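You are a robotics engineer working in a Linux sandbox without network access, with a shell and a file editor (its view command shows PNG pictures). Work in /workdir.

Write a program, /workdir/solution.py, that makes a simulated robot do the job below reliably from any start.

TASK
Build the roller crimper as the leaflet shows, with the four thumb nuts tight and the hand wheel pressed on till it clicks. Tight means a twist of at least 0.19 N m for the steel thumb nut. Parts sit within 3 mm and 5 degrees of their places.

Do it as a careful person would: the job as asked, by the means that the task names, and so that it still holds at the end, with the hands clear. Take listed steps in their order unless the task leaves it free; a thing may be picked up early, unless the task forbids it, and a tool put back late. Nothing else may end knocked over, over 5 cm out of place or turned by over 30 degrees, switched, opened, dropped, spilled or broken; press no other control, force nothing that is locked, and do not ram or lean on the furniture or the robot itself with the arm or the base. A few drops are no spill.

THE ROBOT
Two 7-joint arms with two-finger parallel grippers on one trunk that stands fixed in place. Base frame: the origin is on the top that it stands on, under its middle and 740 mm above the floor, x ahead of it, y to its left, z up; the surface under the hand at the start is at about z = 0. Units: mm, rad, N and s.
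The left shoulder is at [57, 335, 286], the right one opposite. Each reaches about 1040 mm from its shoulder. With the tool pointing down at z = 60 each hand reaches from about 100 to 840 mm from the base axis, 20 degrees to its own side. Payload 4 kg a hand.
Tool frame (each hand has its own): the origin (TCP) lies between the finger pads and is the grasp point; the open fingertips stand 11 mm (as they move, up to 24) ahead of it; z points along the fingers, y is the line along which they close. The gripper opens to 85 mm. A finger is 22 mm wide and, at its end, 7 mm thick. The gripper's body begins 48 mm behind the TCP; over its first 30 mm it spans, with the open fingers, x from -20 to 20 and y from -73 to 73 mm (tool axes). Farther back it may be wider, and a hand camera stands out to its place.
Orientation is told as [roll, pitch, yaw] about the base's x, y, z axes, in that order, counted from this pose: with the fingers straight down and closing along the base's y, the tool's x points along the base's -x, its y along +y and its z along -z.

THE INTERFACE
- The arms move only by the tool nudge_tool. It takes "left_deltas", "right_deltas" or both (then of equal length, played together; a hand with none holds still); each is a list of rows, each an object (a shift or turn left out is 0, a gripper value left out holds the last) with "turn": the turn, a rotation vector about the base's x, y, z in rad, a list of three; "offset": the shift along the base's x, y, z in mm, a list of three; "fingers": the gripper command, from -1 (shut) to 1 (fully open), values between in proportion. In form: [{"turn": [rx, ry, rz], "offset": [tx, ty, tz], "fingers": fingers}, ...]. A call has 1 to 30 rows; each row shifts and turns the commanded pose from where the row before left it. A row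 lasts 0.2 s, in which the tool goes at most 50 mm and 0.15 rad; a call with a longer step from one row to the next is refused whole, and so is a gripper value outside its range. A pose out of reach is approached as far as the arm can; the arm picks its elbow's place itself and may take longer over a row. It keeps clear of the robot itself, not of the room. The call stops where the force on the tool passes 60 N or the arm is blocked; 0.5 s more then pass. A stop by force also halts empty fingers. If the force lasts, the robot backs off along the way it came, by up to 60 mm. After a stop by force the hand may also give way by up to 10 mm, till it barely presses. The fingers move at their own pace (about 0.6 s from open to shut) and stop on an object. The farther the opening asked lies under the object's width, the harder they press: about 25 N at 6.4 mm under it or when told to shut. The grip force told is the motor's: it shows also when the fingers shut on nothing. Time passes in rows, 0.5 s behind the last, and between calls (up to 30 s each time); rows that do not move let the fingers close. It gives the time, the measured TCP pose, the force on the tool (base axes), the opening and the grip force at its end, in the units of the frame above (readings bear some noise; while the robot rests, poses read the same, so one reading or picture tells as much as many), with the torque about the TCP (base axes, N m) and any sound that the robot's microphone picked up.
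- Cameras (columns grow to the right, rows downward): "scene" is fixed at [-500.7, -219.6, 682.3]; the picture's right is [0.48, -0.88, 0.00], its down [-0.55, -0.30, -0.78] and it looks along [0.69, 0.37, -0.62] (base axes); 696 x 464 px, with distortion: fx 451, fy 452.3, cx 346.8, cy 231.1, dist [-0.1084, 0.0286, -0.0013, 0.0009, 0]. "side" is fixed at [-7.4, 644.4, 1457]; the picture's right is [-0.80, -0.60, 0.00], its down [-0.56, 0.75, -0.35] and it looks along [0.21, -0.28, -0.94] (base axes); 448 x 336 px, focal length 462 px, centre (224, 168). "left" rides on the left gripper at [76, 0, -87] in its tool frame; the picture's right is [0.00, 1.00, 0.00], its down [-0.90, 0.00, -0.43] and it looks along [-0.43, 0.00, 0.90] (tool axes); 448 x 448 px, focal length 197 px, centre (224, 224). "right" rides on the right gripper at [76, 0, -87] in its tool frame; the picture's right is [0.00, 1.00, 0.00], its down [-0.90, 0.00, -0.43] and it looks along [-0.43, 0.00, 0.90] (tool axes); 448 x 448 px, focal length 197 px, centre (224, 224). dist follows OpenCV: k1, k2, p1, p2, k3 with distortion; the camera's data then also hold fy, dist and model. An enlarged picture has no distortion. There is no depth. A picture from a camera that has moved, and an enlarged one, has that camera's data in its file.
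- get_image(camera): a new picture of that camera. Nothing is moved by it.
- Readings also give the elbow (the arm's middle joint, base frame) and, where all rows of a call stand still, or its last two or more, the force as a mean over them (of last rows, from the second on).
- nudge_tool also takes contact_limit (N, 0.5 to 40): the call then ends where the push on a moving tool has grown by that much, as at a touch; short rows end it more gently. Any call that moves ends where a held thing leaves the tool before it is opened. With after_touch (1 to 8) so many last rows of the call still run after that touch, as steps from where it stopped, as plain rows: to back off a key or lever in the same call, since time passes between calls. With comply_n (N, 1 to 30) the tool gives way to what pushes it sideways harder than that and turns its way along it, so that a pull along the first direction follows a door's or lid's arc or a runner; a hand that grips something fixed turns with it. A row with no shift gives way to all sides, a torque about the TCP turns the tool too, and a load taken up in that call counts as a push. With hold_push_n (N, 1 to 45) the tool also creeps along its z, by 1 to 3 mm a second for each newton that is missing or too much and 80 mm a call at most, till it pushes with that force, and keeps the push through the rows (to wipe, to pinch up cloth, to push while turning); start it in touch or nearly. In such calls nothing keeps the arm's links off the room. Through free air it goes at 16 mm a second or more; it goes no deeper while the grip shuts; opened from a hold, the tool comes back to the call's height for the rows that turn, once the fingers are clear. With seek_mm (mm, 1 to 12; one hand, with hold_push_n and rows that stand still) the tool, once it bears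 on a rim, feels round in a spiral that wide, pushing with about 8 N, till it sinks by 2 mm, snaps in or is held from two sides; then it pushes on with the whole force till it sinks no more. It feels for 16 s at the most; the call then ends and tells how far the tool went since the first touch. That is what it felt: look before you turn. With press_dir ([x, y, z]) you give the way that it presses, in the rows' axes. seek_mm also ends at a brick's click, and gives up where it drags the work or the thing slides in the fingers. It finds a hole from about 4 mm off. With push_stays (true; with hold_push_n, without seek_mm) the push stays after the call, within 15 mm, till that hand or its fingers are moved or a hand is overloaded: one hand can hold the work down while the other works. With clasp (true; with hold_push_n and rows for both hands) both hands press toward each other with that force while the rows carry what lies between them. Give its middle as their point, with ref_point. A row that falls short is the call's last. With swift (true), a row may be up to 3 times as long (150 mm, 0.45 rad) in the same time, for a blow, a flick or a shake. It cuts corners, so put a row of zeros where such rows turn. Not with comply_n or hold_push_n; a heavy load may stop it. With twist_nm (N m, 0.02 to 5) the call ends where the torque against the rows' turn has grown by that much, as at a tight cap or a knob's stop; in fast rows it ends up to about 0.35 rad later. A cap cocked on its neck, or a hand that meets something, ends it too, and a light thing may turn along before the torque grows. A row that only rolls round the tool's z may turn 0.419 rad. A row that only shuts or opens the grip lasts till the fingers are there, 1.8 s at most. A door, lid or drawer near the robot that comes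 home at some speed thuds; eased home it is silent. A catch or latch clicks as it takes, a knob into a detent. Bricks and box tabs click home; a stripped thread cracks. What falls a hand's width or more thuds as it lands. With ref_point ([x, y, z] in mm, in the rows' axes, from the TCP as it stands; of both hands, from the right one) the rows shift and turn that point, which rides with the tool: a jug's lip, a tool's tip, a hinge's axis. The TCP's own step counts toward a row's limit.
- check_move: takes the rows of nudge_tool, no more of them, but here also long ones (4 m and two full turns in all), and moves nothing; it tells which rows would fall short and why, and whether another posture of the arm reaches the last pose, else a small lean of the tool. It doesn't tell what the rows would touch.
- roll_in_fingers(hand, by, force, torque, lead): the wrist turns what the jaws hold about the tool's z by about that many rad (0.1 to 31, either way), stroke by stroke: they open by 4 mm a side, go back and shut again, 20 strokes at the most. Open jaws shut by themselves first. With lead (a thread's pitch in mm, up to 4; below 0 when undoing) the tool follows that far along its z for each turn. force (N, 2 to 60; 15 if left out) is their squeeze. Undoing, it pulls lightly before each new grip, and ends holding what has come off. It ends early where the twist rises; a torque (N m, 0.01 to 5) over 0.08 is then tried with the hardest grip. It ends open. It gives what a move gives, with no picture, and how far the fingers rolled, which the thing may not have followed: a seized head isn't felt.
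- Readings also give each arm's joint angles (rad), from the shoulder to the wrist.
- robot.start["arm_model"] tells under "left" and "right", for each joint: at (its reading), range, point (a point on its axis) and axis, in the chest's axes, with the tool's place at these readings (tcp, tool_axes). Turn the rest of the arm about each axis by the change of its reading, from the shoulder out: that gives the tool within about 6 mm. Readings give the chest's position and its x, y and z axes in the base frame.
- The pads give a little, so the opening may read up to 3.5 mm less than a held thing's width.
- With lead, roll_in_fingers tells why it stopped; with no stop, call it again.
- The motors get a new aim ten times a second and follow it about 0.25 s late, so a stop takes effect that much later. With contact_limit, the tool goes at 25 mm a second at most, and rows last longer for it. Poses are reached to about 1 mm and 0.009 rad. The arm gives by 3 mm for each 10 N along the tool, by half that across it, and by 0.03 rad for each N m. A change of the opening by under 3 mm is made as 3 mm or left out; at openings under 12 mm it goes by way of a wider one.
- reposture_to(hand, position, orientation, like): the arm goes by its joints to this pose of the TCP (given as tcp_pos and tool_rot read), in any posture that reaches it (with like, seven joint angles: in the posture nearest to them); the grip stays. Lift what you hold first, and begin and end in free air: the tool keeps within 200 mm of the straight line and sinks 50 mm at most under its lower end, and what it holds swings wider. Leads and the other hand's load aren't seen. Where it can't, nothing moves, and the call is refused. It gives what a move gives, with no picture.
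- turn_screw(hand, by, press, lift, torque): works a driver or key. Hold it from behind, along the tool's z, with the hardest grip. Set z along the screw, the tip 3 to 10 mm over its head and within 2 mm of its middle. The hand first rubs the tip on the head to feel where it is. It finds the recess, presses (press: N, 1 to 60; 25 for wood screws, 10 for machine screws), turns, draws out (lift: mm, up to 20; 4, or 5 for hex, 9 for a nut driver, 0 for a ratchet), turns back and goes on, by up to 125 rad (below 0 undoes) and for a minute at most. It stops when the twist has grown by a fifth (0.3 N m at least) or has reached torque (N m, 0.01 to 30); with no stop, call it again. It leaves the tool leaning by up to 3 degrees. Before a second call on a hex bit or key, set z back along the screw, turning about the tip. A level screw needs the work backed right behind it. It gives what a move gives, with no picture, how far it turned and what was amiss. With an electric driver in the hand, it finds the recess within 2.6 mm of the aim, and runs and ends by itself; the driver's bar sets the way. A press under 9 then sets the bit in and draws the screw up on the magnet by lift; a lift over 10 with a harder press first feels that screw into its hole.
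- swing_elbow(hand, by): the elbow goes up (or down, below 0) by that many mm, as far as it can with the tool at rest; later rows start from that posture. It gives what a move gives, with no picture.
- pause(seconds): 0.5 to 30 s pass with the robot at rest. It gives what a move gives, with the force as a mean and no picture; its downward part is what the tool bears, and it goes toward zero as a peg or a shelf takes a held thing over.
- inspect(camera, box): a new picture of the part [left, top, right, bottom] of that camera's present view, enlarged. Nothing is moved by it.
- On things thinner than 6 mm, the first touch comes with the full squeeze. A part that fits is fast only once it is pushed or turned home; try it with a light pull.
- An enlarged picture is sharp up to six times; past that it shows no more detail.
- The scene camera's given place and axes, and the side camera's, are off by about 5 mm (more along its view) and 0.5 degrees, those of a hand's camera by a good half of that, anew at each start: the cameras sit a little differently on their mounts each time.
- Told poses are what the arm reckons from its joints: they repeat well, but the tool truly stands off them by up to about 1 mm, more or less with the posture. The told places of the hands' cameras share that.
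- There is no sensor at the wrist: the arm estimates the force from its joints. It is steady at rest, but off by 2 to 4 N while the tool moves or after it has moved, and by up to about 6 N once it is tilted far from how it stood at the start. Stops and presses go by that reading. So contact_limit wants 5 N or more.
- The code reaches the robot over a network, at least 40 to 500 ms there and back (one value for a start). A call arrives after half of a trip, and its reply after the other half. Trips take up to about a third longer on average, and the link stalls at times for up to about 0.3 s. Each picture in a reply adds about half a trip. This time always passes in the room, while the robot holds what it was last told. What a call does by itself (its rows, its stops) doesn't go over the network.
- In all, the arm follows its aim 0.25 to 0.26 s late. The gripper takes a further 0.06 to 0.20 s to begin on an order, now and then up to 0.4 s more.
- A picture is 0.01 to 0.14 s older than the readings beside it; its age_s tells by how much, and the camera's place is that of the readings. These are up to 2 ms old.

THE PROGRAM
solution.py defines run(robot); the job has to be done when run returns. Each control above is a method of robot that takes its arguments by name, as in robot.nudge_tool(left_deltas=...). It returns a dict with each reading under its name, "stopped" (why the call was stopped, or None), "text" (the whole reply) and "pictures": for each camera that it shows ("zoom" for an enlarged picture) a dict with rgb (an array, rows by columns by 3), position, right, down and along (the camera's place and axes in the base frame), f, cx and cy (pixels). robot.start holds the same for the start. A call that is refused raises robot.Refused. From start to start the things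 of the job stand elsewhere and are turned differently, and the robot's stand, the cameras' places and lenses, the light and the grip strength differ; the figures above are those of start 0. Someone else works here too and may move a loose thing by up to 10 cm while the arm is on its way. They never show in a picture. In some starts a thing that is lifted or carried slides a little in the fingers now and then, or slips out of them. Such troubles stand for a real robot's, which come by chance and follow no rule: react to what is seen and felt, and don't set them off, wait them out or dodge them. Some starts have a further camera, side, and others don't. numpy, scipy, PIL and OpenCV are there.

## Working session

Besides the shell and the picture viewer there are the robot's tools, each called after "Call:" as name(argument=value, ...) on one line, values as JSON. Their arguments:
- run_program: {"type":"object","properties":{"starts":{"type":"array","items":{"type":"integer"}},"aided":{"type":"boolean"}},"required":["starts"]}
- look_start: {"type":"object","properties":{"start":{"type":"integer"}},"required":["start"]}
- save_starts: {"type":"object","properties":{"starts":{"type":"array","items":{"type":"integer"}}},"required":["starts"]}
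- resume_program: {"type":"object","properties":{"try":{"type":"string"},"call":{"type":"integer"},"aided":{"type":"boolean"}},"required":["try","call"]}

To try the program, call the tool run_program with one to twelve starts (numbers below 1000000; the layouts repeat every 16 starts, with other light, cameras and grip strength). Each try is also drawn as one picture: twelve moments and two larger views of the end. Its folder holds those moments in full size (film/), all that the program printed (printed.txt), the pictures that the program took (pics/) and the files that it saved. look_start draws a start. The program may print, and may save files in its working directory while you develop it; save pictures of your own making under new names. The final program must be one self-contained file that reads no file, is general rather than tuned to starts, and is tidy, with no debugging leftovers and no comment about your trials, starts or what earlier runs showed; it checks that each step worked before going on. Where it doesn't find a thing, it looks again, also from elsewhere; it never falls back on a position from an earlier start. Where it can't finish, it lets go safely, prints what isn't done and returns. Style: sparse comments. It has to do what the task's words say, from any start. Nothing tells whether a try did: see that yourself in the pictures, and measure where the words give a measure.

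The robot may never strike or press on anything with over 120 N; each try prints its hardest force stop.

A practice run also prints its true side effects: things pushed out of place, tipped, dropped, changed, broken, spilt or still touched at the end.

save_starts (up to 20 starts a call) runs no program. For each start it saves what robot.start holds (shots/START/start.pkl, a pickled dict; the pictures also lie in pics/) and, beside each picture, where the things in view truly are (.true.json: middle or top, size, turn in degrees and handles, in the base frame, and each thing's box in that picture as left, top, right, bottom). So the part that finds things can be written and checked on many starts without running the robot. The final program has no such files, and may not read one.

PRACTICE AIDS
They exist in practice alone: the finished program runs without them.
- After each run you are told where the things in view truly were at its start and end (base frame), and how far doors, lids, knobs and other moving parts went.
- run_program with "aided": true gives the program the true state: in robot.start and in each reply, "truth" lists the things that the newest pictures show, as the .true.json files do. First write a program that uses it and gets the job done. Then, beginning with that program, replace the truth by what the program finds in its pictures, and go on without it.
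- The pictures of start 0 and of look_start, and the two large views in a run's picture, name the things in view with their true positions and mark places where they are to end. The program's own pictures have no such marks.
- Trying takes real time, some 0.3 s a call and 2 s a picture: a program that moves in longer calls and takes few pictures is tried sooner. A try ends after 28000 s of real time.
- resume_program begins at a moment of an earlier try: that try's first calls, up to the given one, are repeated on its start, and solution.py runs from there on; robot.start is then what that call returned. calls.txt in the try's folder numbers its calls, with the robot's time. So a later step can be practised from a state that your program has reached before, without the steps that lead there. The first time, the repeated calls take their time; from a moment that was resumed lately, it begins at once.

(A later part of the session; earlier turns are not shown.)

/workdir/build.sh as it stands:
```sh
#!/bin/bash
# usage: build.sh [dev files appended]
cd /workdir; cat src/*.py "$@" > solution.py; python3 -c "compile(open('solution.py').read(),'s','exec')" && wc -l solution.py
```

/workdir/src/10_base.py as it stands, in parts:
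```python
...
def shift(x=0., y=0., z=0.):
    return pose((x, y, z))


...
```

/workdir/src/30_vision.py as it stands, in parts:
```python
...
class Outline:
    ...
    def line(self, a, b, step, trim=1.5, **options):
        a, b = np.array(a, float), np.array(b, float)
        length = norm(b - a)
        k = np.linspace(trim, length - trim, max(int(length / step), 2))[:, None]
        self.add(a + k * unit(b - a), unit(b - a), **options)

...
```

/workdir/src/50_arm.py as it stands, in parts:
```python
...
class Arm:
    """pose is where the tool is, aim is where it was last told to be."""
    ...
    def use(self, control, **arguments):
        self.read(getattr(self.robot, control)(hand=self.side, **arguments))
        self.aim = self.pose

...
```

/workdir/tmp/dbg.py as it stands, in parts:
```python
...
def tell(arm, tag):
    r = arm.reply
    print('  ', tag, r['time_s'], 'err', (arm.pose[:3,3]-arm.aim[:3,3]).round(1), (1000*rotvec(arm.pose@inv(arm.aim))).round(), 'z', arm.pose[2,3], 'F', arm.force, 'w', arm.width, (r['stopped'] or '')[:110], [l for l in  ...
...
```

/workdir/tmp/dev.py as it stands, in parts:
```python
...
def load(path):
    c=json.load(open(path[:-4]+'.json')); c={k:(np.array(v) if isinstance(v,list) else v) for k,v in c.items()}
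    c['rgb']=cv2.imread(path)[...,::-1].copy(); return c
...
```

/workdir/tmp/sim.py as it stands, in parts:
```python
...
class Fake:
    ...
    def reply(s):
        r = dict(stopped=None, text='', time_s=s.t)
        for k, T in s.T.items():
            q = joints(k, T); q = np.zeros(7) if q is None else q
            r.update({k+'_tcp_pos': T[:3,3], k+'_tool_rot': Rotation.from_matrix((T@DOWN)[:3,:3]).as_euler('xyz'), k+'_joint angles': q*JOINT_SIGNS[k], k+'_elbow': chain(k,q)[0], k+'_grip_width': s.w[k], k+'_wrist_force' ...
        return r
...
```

Call:
run_program(starts=[2,4,5,9])

```text
start 2: the program ran to its end; ended at 1528 s after 437 calls; force stops 0; side effects: none; picture: runs/023_start2/film.png
truly, at the start (base frame, mm): lower bearing block middle [180.0, -86.0, 13.0], turned -49.0 degrees; lower bearing block middle [494.0, -191.0, 13.0], turned -61.0 degrees; plain roller middle [296.0, 334.0, 23.0], turned -86.0 degrees; double bearing block middle [242.0, -327.0, 15.0], turned 70.0 degrees; double bearing block middle [486.0, -20.0, 15.0], turned -151.0 degrees; drive roller middle [380.0, 420.0, 23.0], turned -87.0 degrees; bearing cap middle [352.0, -284.0, 14.0], turned 62.0 degrees; bearing cap middle [543.0, -265.0, 14.0], turned -32.0 degrees; spring bush middle [437.0, -122.0, 8.0], turned -145.0 degrees; spring bush middle [230.0, 49.0, 8.0], turned 64.0 degrees; spring bush middle [484.0, -134.0, 8.0], turned -153.0 degrees; spring bush middle [196.0, -177.0, 8.0], turned 37.0 degrees; feed table middle [366.0, 491.0, 20.0], turned -1.0 degrees; depth stop middle [383.0, 648.0, 26.0], turned -70.0 degrees; steel thumb nut middle [111.0, -170.0, 7.0], turned 0.0 degrees; steel thumb nut middle [246.0, -103.0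, 7.0], turned 30.0 degrees
truly, at the end (base frame, mm): lower bearing block middle [368.0, 272.0, 23.0], turned 90.0 degrees; lower bearing block middle [367.0, 29.0, 23.0], turned -90.0 degrees; plain roller middle [368.0, 151.0, 36.0], turned 180.0 degrees; double bearing block middle [367.0, 28.0, 51.0], turned 90.0 degrees; double bearing block middle [367.0, 272.0, 51.0], turned -90.0 degrees; drive roller middle [368.0, 142.0, 66.0], turned 180.0 degrees; bearing cap middle [368.0, 272.0, 80.0], turned 90.0 degrees; bearing cap middle [368.0, 28.0, 80.0], turned -90.0 degrees; spring bush middle [343.0, 272.0, 102.0], turned -115.0 degrees; spring bush middle [393.0, 28.0, 102.0], turned -145.0 degrees; spring bush middle [343.0, 28.0, 102.0], turned 68.0 degrees; feed table middle [313.0, 150.0, 30.0], turned -90.0 degrees; depth stop middle [413.0, 151.0, 36.0], turned 90.0 degrees; steel thumb nut middle [393.0, 28.0, 117.0], turned 21.0 degrees; steel thumb nut middle [392.0, 272.0, 117.0], turned 51.0 degrees; steel thumb nut middle [343.0, 28.0, 117.0], turned 107.0 degrees
 0.7   1.17] 0.25 the twist at the wrist rose to the torque asked for
   confirm 99 0.75 [ 0.89 -1.85  0.1 ] [-1.45 -8.45  0.  ]
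## hand wheel call 376 t 1423.5
plan hand wheel left [ 392. -194.] 2.07 0.2 60.2 True
   measure 100 0.49
   fitted 101 0.93 [-2.97  2.9 ]
plan hand wheel left [ 388. -194.] 1.5 0.2 60.2 True
   measure 102 0.62
   fitted 103 0.48 [1.78 0.11]
   shut 1444.9 err [0.1 0.  0.2] [-2. -1.  2.] z 44.1 F [-0.7  2.3 -0.8] w 46.0  
   in hand 104 0.6 [ 0.86 -0.9   1.26] [-0.01 47.52  2.34]
   slid 105 0.58 [ 1.18 -0.78  1.56] [ 0.04 68.77  1.6 ]
   plate 106 0.6 [0.   0.62] [-2.76]
   STOP 1456.9 err [0. 0. 0.] [ 0.  0. -0.] z 79.8 F [ 0.3 -2.2 -2.1] w 46.0 stopped in row 11 (left hand): the force on the tool changed by as much as was asked; the commanded pose now l 
   wheel [ 1.91 -0.35  1.26] 1456.9 err [0. 0. 0.] [ 0.  0. -0.] z 79.8 F [ 0.3 -2.2 -2.1] w 46.0 stopped in row 11 (left hand): the force on the tool changed by as much as was asked; the commanded pose now l 
   press 15 [ 0.18 -0.42  1.47] 1459.0 err [0. 0. 0.] [-0. -0. -0.] z 80.0 F [  0.6 -15.   -4.9] w 46.0  
   press 22 [-0.07 -0.52  2.17] 1461.2 err [0. 0. 0.] [-0. -0.  0.] z 80.7 F [  1.4 -21.8  -4.9] w 46.0  ['heard: snap']
   settled [-0.3  -0.53  1.46] 1465.0 err [ 0.   2.8 -0.7] [11.  1.  6.] z 80.0 F [ 0.6 -7.3 -2.4] w 46.0  
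   confirm 107 0.56 [-0.04 -0.38  2.67] [-0.05 27.97  4.58]
## feed table call 402 t 1468.0
plan feed table left [367. 491.] 0.37 0.0 50 True
   measure 108 0.93
   fitted 109 1.0 [-2.   -0.64]
   shut 1478.9 err [-0.5 -0.2  0.4] [-4. -2.  1.] z 51.4 F [-1.2  1.5 -0.7] w 35.9  
   in hand 110 0.91 [ 0.87 -0.84 -0.47] [ 0.57  2.11 -1.89]
   slid 111 0.94 [ 0.89 -0.81 -0.57] [ 2.01  1.39 -1.91]
   plate 112 1.0 [ 0.08 -1.54] [5.41]
   insert 0.0 0.0 left [ 0.3   0.72 -0.76] 1489.8 err [ 0.1 -0.3  1. ] [-6. -1. -6.] z 61.1 F [0.3 0.3 5.8] w 35.9  
   confirm 113 1.0 [ 1.   -1.28 -1.08] [2.3  4.86 0.03]
## depth stop call 418 t 1493.7
plan depth stop left [383. 647.] 0.45 0.0 32 True
   measure 114 0.78
   fitted 115 1.0 [0.08 0.11]
   shut 1510.0 err [ 0.4 -0.4 -0. ] [-4.  6.  1.] z 60.2 F [ 0.   0.9 -0.7] w 17.9  
   in hand 116 0.96 [ 1.15 -0.72 -0.16] [-0.73  2.22  0.15]
   slid 117 0.96 [ 1.14 -0.76 -0.18] [-2.43  2.71  0.13]
   plate 118 1.0 [-0.06 -0.79] [6.73]
   insert 0.0 0.0 left [-0.12  1.24  0.04] 1524.8 err [ 0.4 -0.1  1.3] [ 3. -3. -0.] z 70.4 F [-1.   1.1  0.3] w 17.9  
   confirm 119 0.91 [-1.3  -0.54 -1.64] [-0.32 -1.5   4.54]

start 4: the program crashed; ended at 1623 s after 703 calls; force stops 0; side effects: none; picture: runs/023_start4/film.png
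truly, at the start (base frame, mm): lower bearing block middle [132.0, -208.0, 13.0], turned -21.0 degrees; lower bearing block middle [196.0, 63.0, 13.0], turned 57.0 degrees; plain roller middle [377.0, 340.0, 23.0], turned -90.0 degrees; double bearing block middle [548.0, -314.0, 15.0], turned 39.0 degrees; double bearing block middle [582.0, -186.0, 15.0], turned -47.0 degrees; drive roller middle [422.0, 434.0, 23.0], turned -88.0 degrees; bearing cap middle [483.0, -231.0, 14.0], turned -178.0 degrees; bearing cap middle [189.0, -59.0, 14.0], turned 50.0 degrees; spring bush middle [496.0, 106.0, 8.0], turned -47.0 degrees; spring bush middle [345.0, -154.0, 8.0], turned 69.0 degrees; spring bush middle [165.0, -306.0, 8.0], turned -150.0 degrees; spring bush middle [299.0, -96.0, 8.0], turned 161.0 degrees; feed table middle [368.0, 492.0, 20.0], turned 0.0 degrees; depth stop middle [351.0, 598.0, 26.0], turned -18.0 degrees; steel thumb nut middle [376.0, -43.0, 7.0], turned -153.0 degrees; steel thumb nut middle [243.0, -147.0, 7.0], turned 136.0 degrees
truly, at the end (base frame, mm): lower bearing block middle [368.0, 28.0, 23.0], turned -90.0 degrees; lower bearing block middle [368.0, 272.0, 23.0], turned 90.0 degrees; plain roller middle [411.0, 333.0, 23.0], turned -79.0 degrees; double bearing block middle [548.0, -314.0, 15.0], turned 39.0 degrees; double bearing block middle [582.0, -186.0, 15.0], turned -47.0 degrees; drive roller middle [422.0, 434.0, 23.0], turned -88.0 degrees; bearing cap middle [483.0, -231.0, 14.0], turned -178.0 degrees; bearing cap middle [189.0, -59.0, 14.0], turned 50.0 degrees; spring bush middle [496.0, 106.0, 8.0], turned -47.0 degrees; spring bush middle [345.0, -154.0, 8.0], turned 69.0 degrees; spring bush middle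 [165.0, -306.0, 8.0], turned -150.0 degrees; spring bush middle [299.0, -96.0, 8.0], turned 161.0 degrees; feed table middle [368.0, 492.0, 20.0], turned 0.0 degrees; depth stop middle [351.0, 598.0, 26.0], turned -18.0 degrees; steel thumb nut middle [376.0, -43.0, 7.0], turned -153.0 degrees; steel thumb nut middle [243.0, -147.0, 7.0], turned 136.0 degrees
itted 119 0.37 [-37.26  16.12]
   round 120 []
plan plain roller left [-51. 472.] 51.7 0.6 44.5 True
   measure 121 0.43
   fitted 122 0.31 [-37.63  16.65]
   round 123 []
plan plain roller left [-50. 473.] 54.91 0.4 44.5 True
   measure 124 0.4
   fitted 125 0.32 [-28.86  17.46]
   round 126 []
plan plain roller left [-51. 469.] 54.94 0.4 44.5 True
   measure 127 0.38
   fitted 128 0.38 [-27.58  16.42]
   round 129 []
plan plain roller left [ -52. -228.] 40.25 0.0 44.5 True
   measure 130 0.36
   fitted 131 0.45 [28.74 16.52]
   round 132 []
plan plain roller left [-51. 472.] 55.7 0.6 44.5 True
   measure 133 0.43
   fitted 134 0.36 [-21.19  16.72]
   round 135 []
plan plain roller left [-51. 467.] 58.96 0.4 44.5 True
   measure 136 0.39
   fitted 137 0.39 [-28.15  16.83]
   round 138 []
Trying again: the plain roller could not be picked up.
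## plain roller call 615 t 1432.7
plan plain roller left [ -52. -229.] 44.25 0.0 44.5 True
   measure 139 0.35
   fitted 140 0.42 [28.98 16.71]
   round 141 []
plan plain roller left [-51. 469.] 59.7 0.6 44.5 True
   measure 142 0.42
   fitted 143 0.37 [-7.99 15.96]
   round 144 []
plan plain roller left [ -52. -230.] 48.25 0.0 44.5 True
   measure 145 0.37
   fitted 146 0.45 [28.85 16.73]
   round 147 []
plan plain roller left [-51. 469.] 62.94 0.4 44.5 True
   measure 148 0.39
   fitted 149 0.37 [-28.54  16.68]
   round 150 []
plan plain roller left [-50. 469.] 63.7 0.6 44.5 True
   measure 151 0.43
   fitted 152 0.35 [-36.84  16.22]
   round 153 [('plain ro', [662.0, -277.0], np.float64(0.29))]
plan plain roller left [-50. 469.] 66.94 0.4 44.5 True
   measure 154 0.37
   fitted 155 0.38 [-28.12  16.53]
   round 156 []
plan plain roller left [-51. 469.] 67.7 0.6 44.5 True
   measure 157 0.43
   fitted 158 0.35 [-35.13  16.67]
   round 159 []
plan plain roller left [-51. 472.] 71.7 0.6 44.5 True
   measure 160 0.43
   fitted 161 0.34 [-41.3   17.09]
   round 162 []
Trying again: the plain roller could not be picked up.
Traceback (most recent call last):
  File "solution.py", line 1531, in run
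    b.build(leaflet_steps())
    ~~~~~~~^^^^^^^^^^^^^^^^^
  File "solution.py", line 1482, in build
    raise Trouble(f'the {kind.name} could not be fitted')
<run_path>.Trouble: the plain roller could not be fitted

start 5: the program ran to its end; ended at 1760 s after 463 calls; force stops 0; side effects: none; picture: runs/023_start5/film.png
truly, at the start (base frame, mm): lower bearing block middle [379.0, -390.0, 13.0], turned 11.0 degrees; lower bearing block middle [334.0, -283.0, 13.0], turned 160.0 degrees; plain roller middle [372.0, 334.0, 23.0], turned -93.0 degrees; double bearing block middle [206.0, -332.0, 15.0], turned -83.0 degrees; double bearing block middle [514.0, -276.0, 15.0], turned 68.0 degrees; drive roller middle [364.0, 437.0, 23.0], turned -91.0 degrees; bearing cap middle [212.0, -92.0, 14.0], turned -96.0 degrees; bearing cap middle [637.0, -128.0, 14.0], turned -29.0 degrees; spring bush middle [487.0, 93.0, 8.0], turned 14.0 degrees; spring bush middle [426.0, -98.0, 8.0], turned -167.0 degrees; spring bush middle [461.0, -72.0, 8.0], turned 76.0 degrees; spring bush middle [248.0, -226.0, 8.0], turned 108.0 degrees; feed table middle [368.0, 492.0, 20.0], turned 0.0 degrees; depth stop middle [392.0, 624.0, 26.0], turned 114.0 degrees; steel thumb nut middle [240.0, 54.0, 7.0], turned 174.0 degrees; steel thumb nut middle [370.0, -149.0, 7.0], turned 148.0 degrees
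truly, at the end (base frame, mm): lower bearing block middle [368.0, 272.0, 23.0], turned 90.0 degrees; lower bearing block middle [368.0, 28.0, 23.0], turned 90.0 degrees; plain roller middle [367.0, 150.0, 36.0], turned 180.0 degrees; double bearing block middle [367.0, 272.0, 51.0], turned -90.0 degrees; double bearing block middle [367.0, 28.0, 51.0], turned 90.0 degrees; drive roller middle [367.0, 142.0, 66.0], turned 180.0 degrees; bearing cap middle [368.0, 272.0, 80.0], turned -90.0 degrees; bearing cap middle [368.0, 28.0, 80.0], turned 90.0 degrees; spring bush middle [393.0, 28.0, 102.0], turned 2.0 degrees; spring bush middle [392.0, 272.0, 102.0], turned -136.0 degrees; spring bush middle [342.0, 272.0, 102.0], turned 106.0 degrees; spring bush middle [343.0, 28.0, 102.0], turned 122.0 degrees; feed table middle [314.0, 150.0, 30.0], turned -90.0 degrees; depth stop middle [413.0, 150.0, 36.0], turned -90.0 degrees; steel thumb nut middle [392.0, 28.0, 117.0], turned 139.0 degrees; steel thumb nut middle [392.0, 272.0, 117.0], turned 168.0 degrees
el left [ 449. -163.] 1.41 0.2 60.2 True
   measure 113 0.51
   fitted 114 0.37 [ 0.9  -0.27]
   round 115 [('hand whe', [448.0, -165.0], np.float64(0.72))]
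plan hand wheel right [ 448. -165.] 2.79 0.2 60.2 True
   measure 116 0.51
   fitted 117 0.87 [ 2.38 -1.21]
plan hand wheel right [ 449. -163.] 2.35 0.2 60.2 True
   measure 118 0.84
   fitted 119 0.88 [0.34 0.21]
   shut 1670.5 err [-0.8 -0.6 -0.5] [ 3. -1. -0.] z 43.4 F [-0.5 -0.4 -0.8] w 46.0  
   in hand 120 0.9 [-0.31 -0.31 -0.2 ] [ 0.   -2.48  1.51]
   slid 121 0.88 [-0.3  -0.31 -0.24] [-0.   -2.33  1.54]
   plate 122 1.0 [-0.29 -0.66] [-0.55]
   wheel [-1.67 -0.38 -0.12] 1682.0 err [-0.2 -2.  -0.7] [-6. -4. -4.] z 79.2 F [-1.4 -5.7 -0.5] w 46.0  
   press 15 [-1.96 -0.3  -0.63] 1684.4 err [0. 0. 0.] [-0.  0.  0.] z 78.7 F [ -2.1 -15.    2.1] w 46.0  
   press 22 [-2.97  0.17 -0.34] 1686.7 err [0. 0. 0.] [-0. -0.  0.] z 79.0 F [ -2.  -22.2   4. ] w 46.0  ['heard: snap']
   settled [-2.93  0.18 -0.32] 1691.2 err [0.  2.5 0. ] [12. -1.  2.] z 79.0 F [-1.1 -6.5 -0.9] w 46.0  
   confirm 123 0.67 [-3.12 -0.56  1.61] [ 0.    5.44 -0.93]
## feed table call 429 t 1694.8
plan feed table left [368. 492.] 0.37 0.0 50 True
   measure 124 0.95
   fitted 125 1.0 [-1.27 -0.39]
   shut 1705.8 err [ 0.2 -0.1  0.7] [-0. -4. -5.] z 51.7 F [-1.8  0.4  2.5] w 35.9  
   in hand 126 0.97 [ 1.23 -0.63 -0.06] [1.28 2.05 2.63]
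   slid 127 0.99 [ 1.21 -0.57  0.09] [4.82 5.32 2.61]
   plate 128 0.99 [-0.34 -1.74] [-2.35]
   STOP 1722.1 err [0. 0. 0.] [ 0.  0. -0.] z 61.5 F [-0.6  2.6  1.9] w 35.9 stopped in row 5 (left hand): the force on the tool changed by as much as was asked; the commanded pose now li 
   insert 0.0 0.0 left [-0.14  0.42 -0.26] 1722.1 err [0. 0. 0.] [ 0.  0. -0.] z 61.5 F [-0.6  2.6  1.9] w 35.9 stopped in row 5 (left hand): the force on the tool changed by as much as was asked; the commanded pose now li 
   confirm 129 1.0 [-0.82 -1.34 -0.85] [ 2.89  1.65 -5.83]
## depth stop call 446 t 1725.3
plan depth stop left [393. 621.] 0.47 0.0 32 True
   measure 130 0.98
   fitted 131 1.0 [3.64 1.2 ]
   shut 1741.2 err [-0.4  0.6  0.5] [-2. -4.  1.] z 60.7 F [-0.7  2.2  2.8] w 18.1  
   in hand 132 1.0 [ 0.07 -0.74  0.17] [-0.36  1.17 -1.68]
   slid 133 1.0 [ 0.07 -0.76  0.18] [-0.96  1.08 -1.67]
   plate 134 0.98 [-1.09 -1.64] [-1.98]
   insert 0.0 0.0 left [0.79 0.97 0.07] 1756.8 err [-0.3 -0.3  2. ] [-1.  5.  2.] z 70.6 F [-2.2  3.3  5.8] w 18.1  
   confirm 135 0.96 [-0.02 -1.37 -0.17] [-0.69 -6.65 -2.8 ]

start 9: the program crashed; ended at 780 s after 296 calls; force stops 0; side effects: none; picture: runs/023_start9/film.png
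truly, at the start (base frame, mm): lower bearing block middle [297.0, -382.0, 13.0], turned -154.0 degrees; lower bearing block middle [445.0, -266.0, 13.0], turned -140.0 degrees; plain roller middle [288.0, 351.0, 23.0], turned -94.0 degrees; double bearing block middle [219.0, 12.0, 15.0], turned -104.0 degrees; double bearing block middle [484.0, 77.0, 15.0], turned 164.0 degrees; drive roller middle [388.0, 421.0, 23.0], turned -90.0 degrees; bearing cap middle [192.0, -219.0, 14.0], turned -8.0 degrees; bearing cap middle [313.0, -169.0, 14.0], turned 117.0 degrees; spring bush middle [341.0, -100.0, 8.0], turned 47.0 degrees; spring bush middle [291.0, -78.0, 8.0], turned -3.0 degrees; spring bush middle [627.0, -204.0, 8.0], turned -126.0 degrees; spring bush middle [388.0, -344.0, 8.0], turned -166.0 degrees; feed table middle [495.0, 480.0, 20.0], turned -4.0 degrees; depth stop middle [522.0, 601.0, 26.0], turned 6.0 degrees; steel thumb nut middle [164.0, -322.0, 7.0], turned 81.0 degrees; steel thumb nut middle [336.0, -39.0, 7.0], turned 159.0 degrees
truly, at the end (base frame, mm): lower bearing block middle [368.0, 271.0, 23.0], turned -90.0 degrees; lower bearing block middle [369.0, 28.0, 23.0], turned -90.0 degrees; plain roller middle [302.0, 353.0, 23.0], turned -98.0 degrees; double bearing block middle [219.0, 12.0, 15.0], turned -104.0 degrees; double bearing block middle [484.0, 77.0, 15.0], turned 164.0 degrees; drive roller middle [388.0, 421.0, 23.0], turned -90.0 degrees; bearing cap middle [192.0, -219.0, 14.0], turned -8.0 degrees; bearing cap middle [313.0, -169.0, 14.0], turned 117.0 degrees; spring bush middle [341.0, -100.0, 8.0], turned 47.0 degrees; spring bush middle [291.0, -78.0, 8.0], turned -3.0 degrees; spring bush middle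 [627.0, -204.0, 8.0], turned -126.0 degrees; spring bush middle [388.0, -344.0, 8.0], turned -166.0 degrees; feed table middle [495.0, 480.0, 20.0], turned -4.0 degrees; depth stop middle [522.0, 601.0, 26.0], turned 6.0 degrees; steel thumb nut middle [164.0, -322.0, 7.0], turned 81.0 degrees; steel thumb nut middle [336.0, -39.0, 7.0], turned 159.0 degrees
8 -1.3  1.5] w 18.0 stopped in row 7 (left hand): the force on the tool changed by as much as was asked; the commanded pose now li 
   insert 0.0 0.0 left [-0.25  0.69 96.06] 180.2 err [0. 0. 0.] [ 0. -0.  0.] z 145.2 F [-1.8 -1.3  1.5] w 18.0 stopped in row 7 (left hand): the force on the tool changed by as much as was asked; the commanded pose now li 
   STOP 181.4 err [0. 0. 0.] [-0.  0.  0.] z 144.7 F [-1.8  0.4  1.7] w 18.0 stopped in row 3 (left hand): the force on the tool changed by as much as was asked; the commanded pose now li 
     on [-0.1   0.69 95.56] 181.4 err [0. 0. 0.] [-0.  0.  0.] z 144.7 F [-1.8  0.4  1.7] w 18.0 stopped in row 3 (left hand): the force on the tool changed by as much as was asked; the commanded pose now li 
     on [-0.    0.69  0.36] 189.2 err [-0.1  0.   1.4] [-0.  0.  0.] z 49.5 F [-0.6 -0.2  1.3] w 18.0  
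   confirm 13 0.83 [-1.57 -1.01 -2.97] [-4.2 13.5 -3.4]
## plain roller call 67 t 192.0
plan plain roller left [310. 347.] 1.48 0.2 44.5 True
   measure 14 0.9
   fitted 15 0.69 [22.36 -1.78]
plan plain roller left [288. 351.] 1.68 0.2 44.5 True
   measure 16 0.93
   fitted 17 0.74 [-0.73  0.01]
   shut 201.7 err [-0.8 -0.3  0.2] [ 5. -5. -4.] z 41.0 F [-0.4 -0.9  4.1] w 29.2  
   STOP 204.0 err [0. 0. 0.] [-0. -0. -0.] z 144.9 F [-1.6 -0.2 -1.7] w 0.0 stopped in row 4 (left hand): the held thing left the tool; the commanded pose is now the measured one 
Trying again: the plain roller slipped out of the fingers.
## plain roller call 77 t 205.4
Trying again: no plain roller is found within reach.
## plain roller call 114 t 300.1
Trying again: no plain roller is found within reach.
## plain roller call 150 t 396.6
Trying again: no plain roller is found within reach.
## plain roller call 186 t 491.4
Trying again: no plain roller is found within reach.
## plain roller call 223 t 588.7
Trying again: no plain roller is found within reach.
## plain roller call 259 t 683.2
Trying again: no plain roller is found within reach.
Traceback (most recent call last):
  File "solution.py", line 1531, in run
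    b.build(leaflet_steps())
    ~~~~~~~^^^^^^^^^^^^^^^^^
  File "solution.py", line 1482, in build
    raise Trouble(f'the {kind.name} could not be fitted')
<run_path>.Trouble: the plain roller could not be fitted
```

```bash
cd /workdir && grep -n -m 30 -A 14 "## plain roller" runs/023_start4/printed.txt | head -50 | cut -c1-220; echo; grep -h -B1 -A3 "shut" runs/0{20,21,22,23}*/printed.txt | grep -A3 "w 29\|w 30" | cut -c1-200
```

```text
29:## plain roller call 84 t 202.7
30-plan plain roller left [379. 337.] 3.68 0.6 44.5 True
31-   measure 17 0.95
32-   fitted 18 0.65 [1.92 1.5 ]
33-   shut 213.4 err [ 1.4 -0.1  0.3] [ 2. -1. -5.] z 41.5 F [0.4 3.2 1.9] w 29.2  
34-   STOP 216.0 err [0. 0. 0.] [ 0.  0. -0.] z 138.4 F [-1.5  3.4  0.4] w 0.0 stopped in row 4 (left hand): the held thing left the tool; the commanded pose is now the measured one 
35-Trying again: the plain roller slipped out of the fingers.
36:## plain roller call 91 t 216.0
37-plan plain roller left [ -52. -230.] 0.25 0.0 44.5 True
38-   measure 19 0.36
39-   fitted 20 0.43 [37.01 16.77]
40-   round 21 []
41-plan plain roller left [ -52. -228.] 4.25 0.0 44.5 True
42-   measure 22 0.36
43-   fitted 23 0.44 [27.6  17.06]
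44-   round 24 []
45-plan plain roller left [-50. 469.] 2.94 0.4 44.5 True
46-   measure 25 0.38
47-   fitted 26 0.37 [-28.63  16.62]
48-   round 27 []
49-plan plain roller left [-51. 469.] 3.7 0.6 44.5 True
50-   measure 28 0.43
--
70:## plain roller call 193 t 488.2
71-plan plain roller left [-51. 472.] 11.7 0.6 44.5 True
72-   measure 43 0.42
73-   fitted 44 0.31 [-21.67  16.56]
74-   round 45 []
75-plan plain roller left [-50. 469.] 14.94 0.4 44.5 True
76-   measure 46 0.39
77-   fitted 47 0.33 [-28.87  17.31]
78-   round 48 []
79-plan plain roller left [-51. 469.] 15.7 0.6 44.5 True
80-   measure 49 0.43
81-   fitted 50 0.31 [-37.22  16.94]
82-   round 51 []
83-plan plain roller left [-51. 469.] 18.94 0.4 44.5 True
84-   measure 52 0.38
--
104:## plain roller call 287 t 681.1
105-plan plain roller left [ -50. -235.] 16.24 0.0 44.5 True
106-   measure 67 0.44
107-   fitted 68 0.4 [26.26 20.53]
108-   round 69 []
109-plan plain roller left [-50. 470.] 26.94 0.4 44.5 True
110-   measure 70 0.38
111-   fitted 71 0.36 [-39.69  17.37]
112-   round 72 []
113-plan plain roller left [-50. 467.] 27.7 0.6 44.5 True
114-   measure 73 0.43

   shut 145.4 err [-0.8  0.7 -0.1] [ 2. -4. -6.] z 39.0 F [-0.4  0.9 -0.2] w 29.0  
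   in hand 14 0.82 [-0.18 -0.32  1.11] [-0.    6.71  3.36]
   slid 15 0.78 [-0.83 -0.33  1.73] [-0.06 12.96  3.45]
   plate 16 1.0 [ 1.59 -1.26] [-3.81]
--
   shut 228.5 err [-0.6  0.5  0.5] [ 2.  6. -2.] z 39.6 F [0.3 1.2 1.8] w 29.0  
   in hand 32 0.78 [-0.58 -0.46 -0.72] [ 0.    5.11 -5.13]
   slid 33 0.73 [-2.95 -0.17 -3.29] [ 0.04 16.35 -2.44]
   plate 34 1.0 [ 1.46 -1.34] [-4.67]
--
   shut 266.5 err [ 0.4 -0.4  0.2] [ 2.  2. -3.] z 39.3 F [-0.2 -0.6  0.2] w 29.2  
   in hand 14 0.77 [-0.5  -0.79  0.37] [ 0.    2.42 -4.39]
   slid 15 0.51 [ 3.01 -0.26 -2.42] [ 0.2  88.05  5.21]
   plate 16 1.0 [-0.21  0.09] [-0.76]
--
   shut 162.4 err [-1.   0.3  1. ] [2. 1. 1.] z 41.8 F [ 0.5 -0.5 -0.3] w 29.2  
   in hand 14 0.94 [ 2.92 -0.96  0.82] [-0.   -1.2  -2.48]
   slid 15 0.77 [ 1.61  0.6  -6.48] [-0.03 13.28 -2.77]
   plate 16 1.0 [ 0.61 -0.38] [4.37]
--
   shut 249.7 err [-0.4 -0.1  0.4] [-2. -2. -4.] z 39.5 F [ 0.9  0.2 -0.6] w 29.2  
   in hand 36 0.82 [ 1.65 -0.54  0.06] [-0.    8.14  2.31]
   slid 37 0.86 [ 4.15 -0.2  -2.05] [ 0.11 44.09  6.85]
   plate 38 1.0 [ 0.42 -0.52] [6.04]
--
   shut 213.4 err [ 1.4 -0.1  0.3] [ 2. -1. -5.] z 41.5 F [0.4 3.2 1.9] w 29.2  
   STOP 216.0 err [0. 0. 0.] [ 0.  0. -0.] z 138.4 F [-1.5  3.4  0.4] w 0.0 stopped in row 4 (left hand): the held thing left the tool; the commanded pose is now the measured one 
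Trying again: the plain roller slipped out of the fingers.
## plain roller call 91 t 216.0
--
   shut 178.6 err [0.8 0.3 0.5] [-5. -2. -0.] z 39.6 F [-1.6  1.7  0.8] w 29.3  
   in hand 19 0.81 [-0.43  0.47  0.71] [-0.   -2.12 -1.53]
   slid 20 0.64 [-2.41  0.27 -0.11] [ -0.18 -61.87   5.79]
   plate 21 0.99 [-0.46 -1.05] [-2.18]
--
   shut 277.2 err [-0.4 -0.5  0.4] [-2. -4.  1.] z 39.5 F [-2.2  2.8  2.1] w 29.3  
   in hand 41 0.73 [ 1.51 -0.57 -0.04] [ 0.    6.43 -4.81]
   slid 42 0.74 [ 4.07 -0.44 -1.44] [ 0.09 71.77  2.58]
   plate 43 1.0 [-0.47 -1.2 ] [-2.13]
--
   shut 201.7 err [-0.8 -0.3  0.2] [ 5. -5. -4.] z 41.0 F [-0.4 -0.9  4.1] w 29.2  
   STOP 204.0 err [0. 0. 0.] [-0. -0. -0.] z 144.9 F [-1.6 -0.2 -1.7] w 0.0 stopped in row 4 (left hand): the held thing left the tool; the commanded pose is now the measured one 
Trying again: the plain roller slipped out of the fingers.
## plain roller call 77 t 205.4
```

View /workdir/runs/023_start2/film.png

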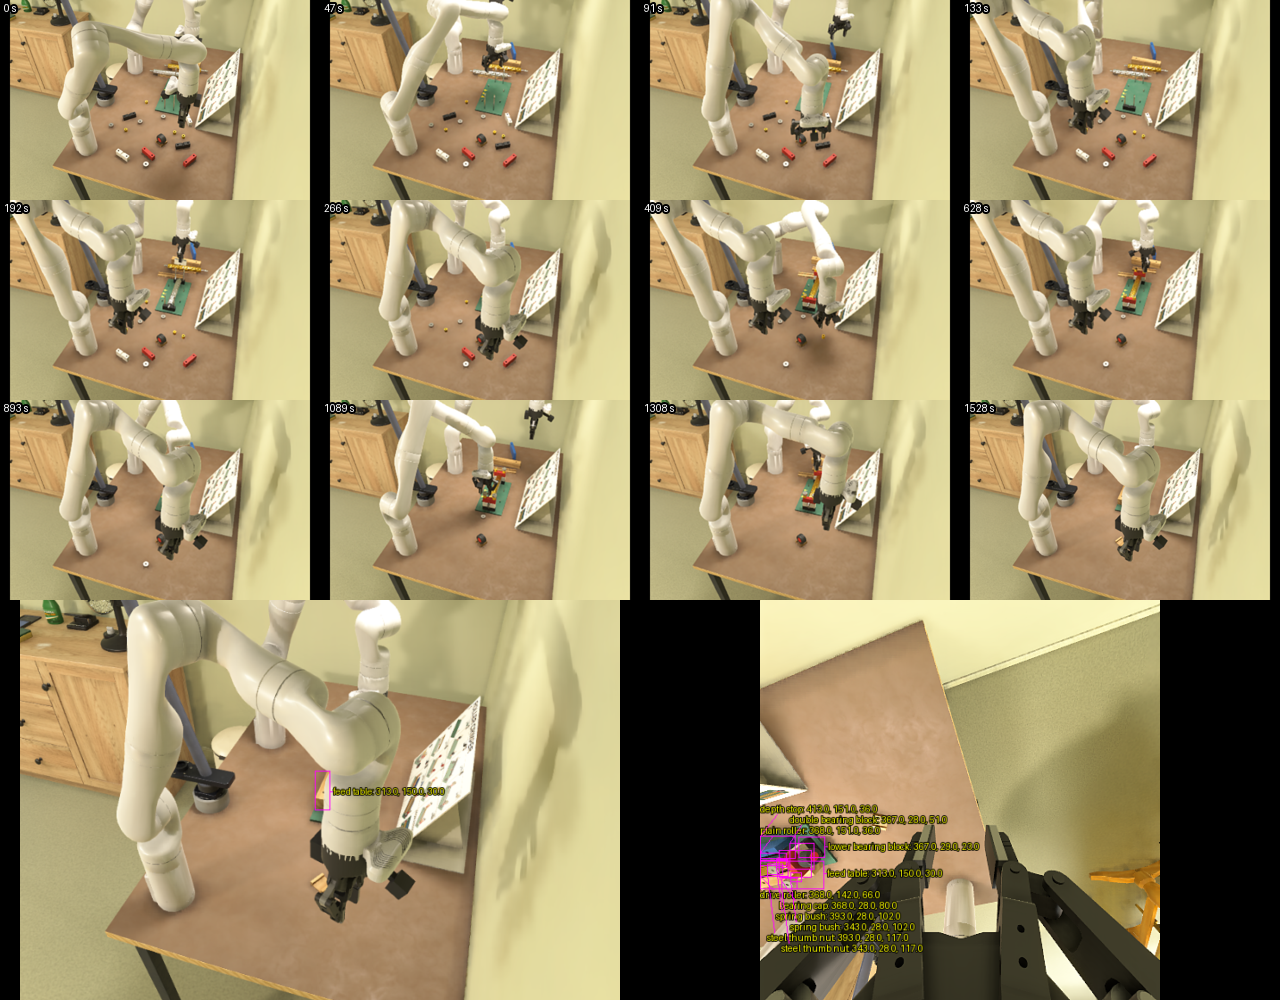

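View /workdir/runs/023_start9/film.png

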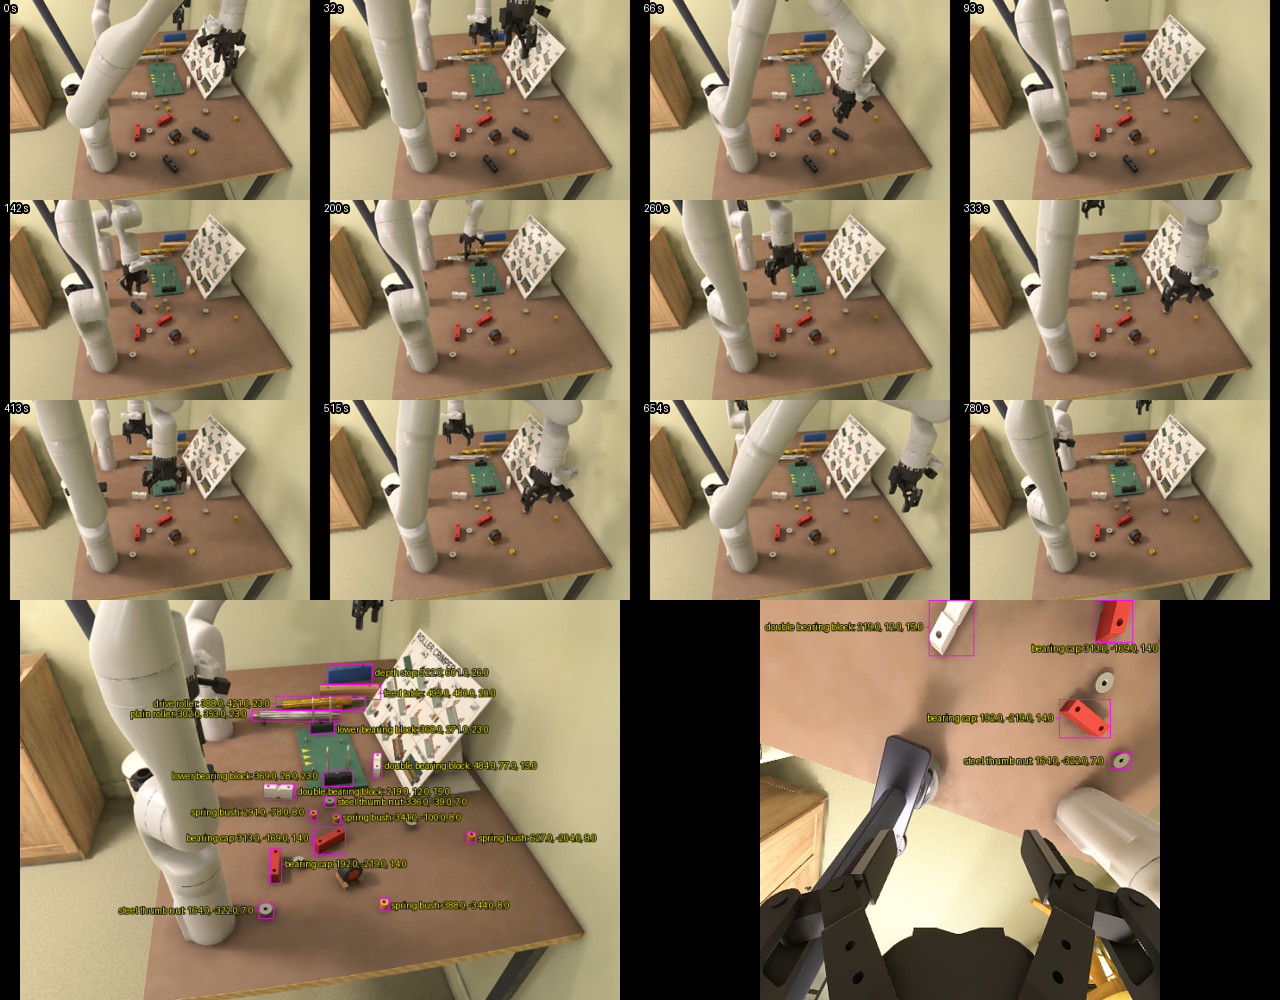

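```bash
cd /workdir && sed -n 66,80p runs/023_start9/calls.txt | cut -c1-260; ls runs/023_start9 runs/023_start9/film; python3 -c "
import pickle; print(sorted(pickle.load(open('runs/023_start9/states.pkl','rb'))))"; grep -h "plan .* roller" runs/0{20,21,22}*/printed.txt runs/023_start{2,5}/printed.txt
```

```text
66 192.0 s nudge_tool
67 192.1 s inspect
68 193.5 s nudge_tool
69 193.6 s inspect
70 195.0 s nudge_tool
71 195.0 s inspect
72 196.3 s nudge_tool
73 200.5 s nudge_tool
74 201.7 s nudge_tool
75 202.8 s nudge_tool
76 204.0 s nudge_tool
77 205.4 s nudge_tool
78 209.1 s nudge_tool
79 210.3 s swing_elbow
80 210.5 s get_image
runs/023_start9:
calls.txt
film
film.png
log.pkl
pics
printed.txt
solution.py
states.pkl

runs/023_start9/film:
00_0s.png
01_32s.png
02_66s.png
03_93s.png
04_142s.png
05_200s.png
06_260s.png
07_333s.png
08_413s.png
09_515s.png
10_654s.png
11_780s.png
[18, 35, 48, 67, 77, 114, 150, 186, 223, 259]
plan plain roller left [365. 348.] 0.39 0.0 44.5 103.8
plan drive roller left [422. 417.] 0.25 0.0 44.5 192.2
plan plain roller right [209.  97.] 0.74 0.0 44.5 230.1
plan plain roller left [295. 334.] 1.6 0.2 44.5 True
plan drive roller left [367. 415.] 0.32 0.0 44.5 True
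plan plain roller left [367. 333.] 1.63 0.0 38.5 True
plan drive roller left [353. 438.] 3.25 0.2 38.5 True
plan drive roller left [354. 437.] 1.84 0.0 38.5 True
```

```bash
cd /workdir && cat > tmp/x8.py <<'EOF'
def run(robot):
    arm = Arm(robot, 'left'); tell(arm, 'start')
    arm.use('pause', seconds=1); tell(arm, 'rest'); print(arm.reply['left_grip_force'])
    for i in range(9):
        arm.line(shift(z=6 if i < 2 else 14) @ arm.aim, 3, rest=3); tell(arm, 'up'); print(arm.reply['left_grip_force'], arm.reply['left_ft_torque'])
        if i in (1, 3, 5, 8): robot.get_image(camera='left')
EOF
./build.sh tmp/dbg.py tmp/x8.py
```

```text
1532 solution.py
```

Call:
resume_program(try="023_start9", call=74)

```text
start 9: the program ran to its end; ended at 222 s after 14 calls; force stops 0; side effects: none; picture: runs/024_start9/film.png
truly, at the start (base frame, mm): lower bearing block middle [297.0, -382.0, 13.0], turned -154.0 degrees; lower bearing block middle [445.0, -266.0, 13.0], turned -140.0 degrees; plain roller middle [288.0, 351.0, 23.0], turned -94.0 degrees; double bearing block middle [219.0, 12.0, 15.0], turned -104.0 degrees; double bearing block middle [484.0, 77.0, 15.0], turned 164.0 degrees; drive roller middle [388.0, 421.0, 23.0], turned -90.0 degrees; bearing cap middle [192.0, -219.0, 14.0], turned -8.0 degrees; bearing cap middle [313.0, -169.0, 14.0], turned 117.0 degrees; spring bush middle [341.0, -100.0, 8.0], turned 47.0 degrees; spring bush middle [291.0, -78.0, 8.0], turned -3.0 degrees; spring bush middle [627.0, -204.0, 8.0], turned -126.0 degrees; spring bush middle [388.0, -344.0, 8.0], turned -166.0 degrees; feed table middle [495.0, 480.0, 20.0], turned -4.0 degrees; depth stop middle [522.0, 601.0, 26.0], turned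 6.0 degrees; steel thumb nut middle [164.0, -322.0, 7.0], turned 81.0 degrees; steel thumb nut middle [336.0, -39.0, 7.0], turned 159.0 degrees
truly, at the end (base frame, mm): lower bearing block middle [368.0, 271.0, 23.0], turned -90.0 degrees; lower bearing block middle [369.0, 28.0, 23.0], turned -90.0 degrees; plain roller middle [291.0, 358.0, 23.0], turned -91.0 degrees; double bearing block middle [219.0, 12.0, 15.0], turned -104.0 degrees; double bearing block middle [484.0, 77.0, 15.0], turned 164.0 degrees; drive roller middle [388.0, 421.0, 23.0], turned -90.0 degrees; bearing cap middle [192.0, -219.0, 14.0], turned -8.0 degrees; bearing cap middle [313.0, -169.0, 14.0], turned 117.0 degrees; spring bush middle [341.0, -100.0, 8.0], turned 47.0 degrees; spring bush middle [291.0, -78.0, 8.0], turned -3.0 degrees; spring bush middle [627.0, -204.0, 8.0], turned -126.0 degrees; spring bush middle [388.0, -344.0, 8.0], turned -166.0 degrees; feed table middle [495.0, 480.0, 20.0], turned -4.0 degrees; depth stop middle [522.0, 601.0, 26.0], turned 6.0 degrees; steel thumb nut middle [164.0, -322.0, 7.0], turned 81.0 degrees; steel thumb nut middle [336.0, -39.0, 7.0], turned 159.0 degrees
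   start 201.7 err [0. 0. 0.] [ 0. -0.  0.] z 40.8 F [-0.4 -0.9  4.1] w 29.2  
   rest 203.2 err [0. 0. 0.] [ 0. -0.  0.] z 40.8 F [-0.3 -1.   4.2] w 29.2  
40.1
   up 205.0 err [ 0.6 -0.4 -1.5] [ 0. -0. -2.] z 45.3 F [-0.2 -2.  -4.1] w 29.2  
39.5 [0.08, -0.06, -0.07]
   up 206.8 err [ 0.2 -0.2 -0.1] [ 0. -0.  0.] z 52.7 F [-1.3 -1.1 -4.7] w 29.2  
39.8 [0.1, -0.16, -0.15]
   up 209.2 err [ 0.  -0.6 -0.5] [ 0. -0.  0.] z 66.3 F [-1.1 -1.1 -4.2] w 29.2  
40.0 [0.13, -0.18, -0.13]
   STOP 210.6 err [0. 0. 0.] [-0.  0.  0.] z 80.6 F [ 0.  -0.8  1.3] w 0.0 stopped in row 6 (left hand): the held thing left the tool; the commanded pose is now the measured one 
   up 210.6 err [0. 0. 0.] [-0.  0.  0.] z 80.6 F [ 0.  -0.8  1.3] w 0.0 stopped in row 6 (left hand): the held thing left the tool; the commanded pose is now the measured one 
30.3 [0.1, -0.08, -0.13]
   up 212.9 err [ 0.1  0.4 -0.2] [0. 2. 0.] z 94.4 F [-1.  -2.2  0.9] w 0.0  
30.2 [0.27, -0.13, -0.15]
   up 215.1 err [ 0.   0.2 -0.5] [ 0.  2. -2.] z 108.1 F [-1.  -1.6  0.6] w 0.0  
29.9 [0.13, -0.14, -0.08]
   up 217.4 err [-0.2 -0.1 -0.3] [ 0.  2. -2.] z 122.3 F [-1.2 -1.3  1.4] w 0.0  
30.2 [0.11, -0.18, -0.05]
   up 219.6 err [-0.2 -0.1 -0.3] [ 0.  2. -2.] z 136.3 F [-0.8  0.6  1.3] w 0.0  
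29.8 [-0.22, -0.17, -0.05]
   up 221.8 err [-0.1  0.  -0.5] [ 0.  2. -2.] z 150.1 F [0.1 0.2 1.9] w 0.0  
30.5 [-0.08, -0.01, 0.0]
```

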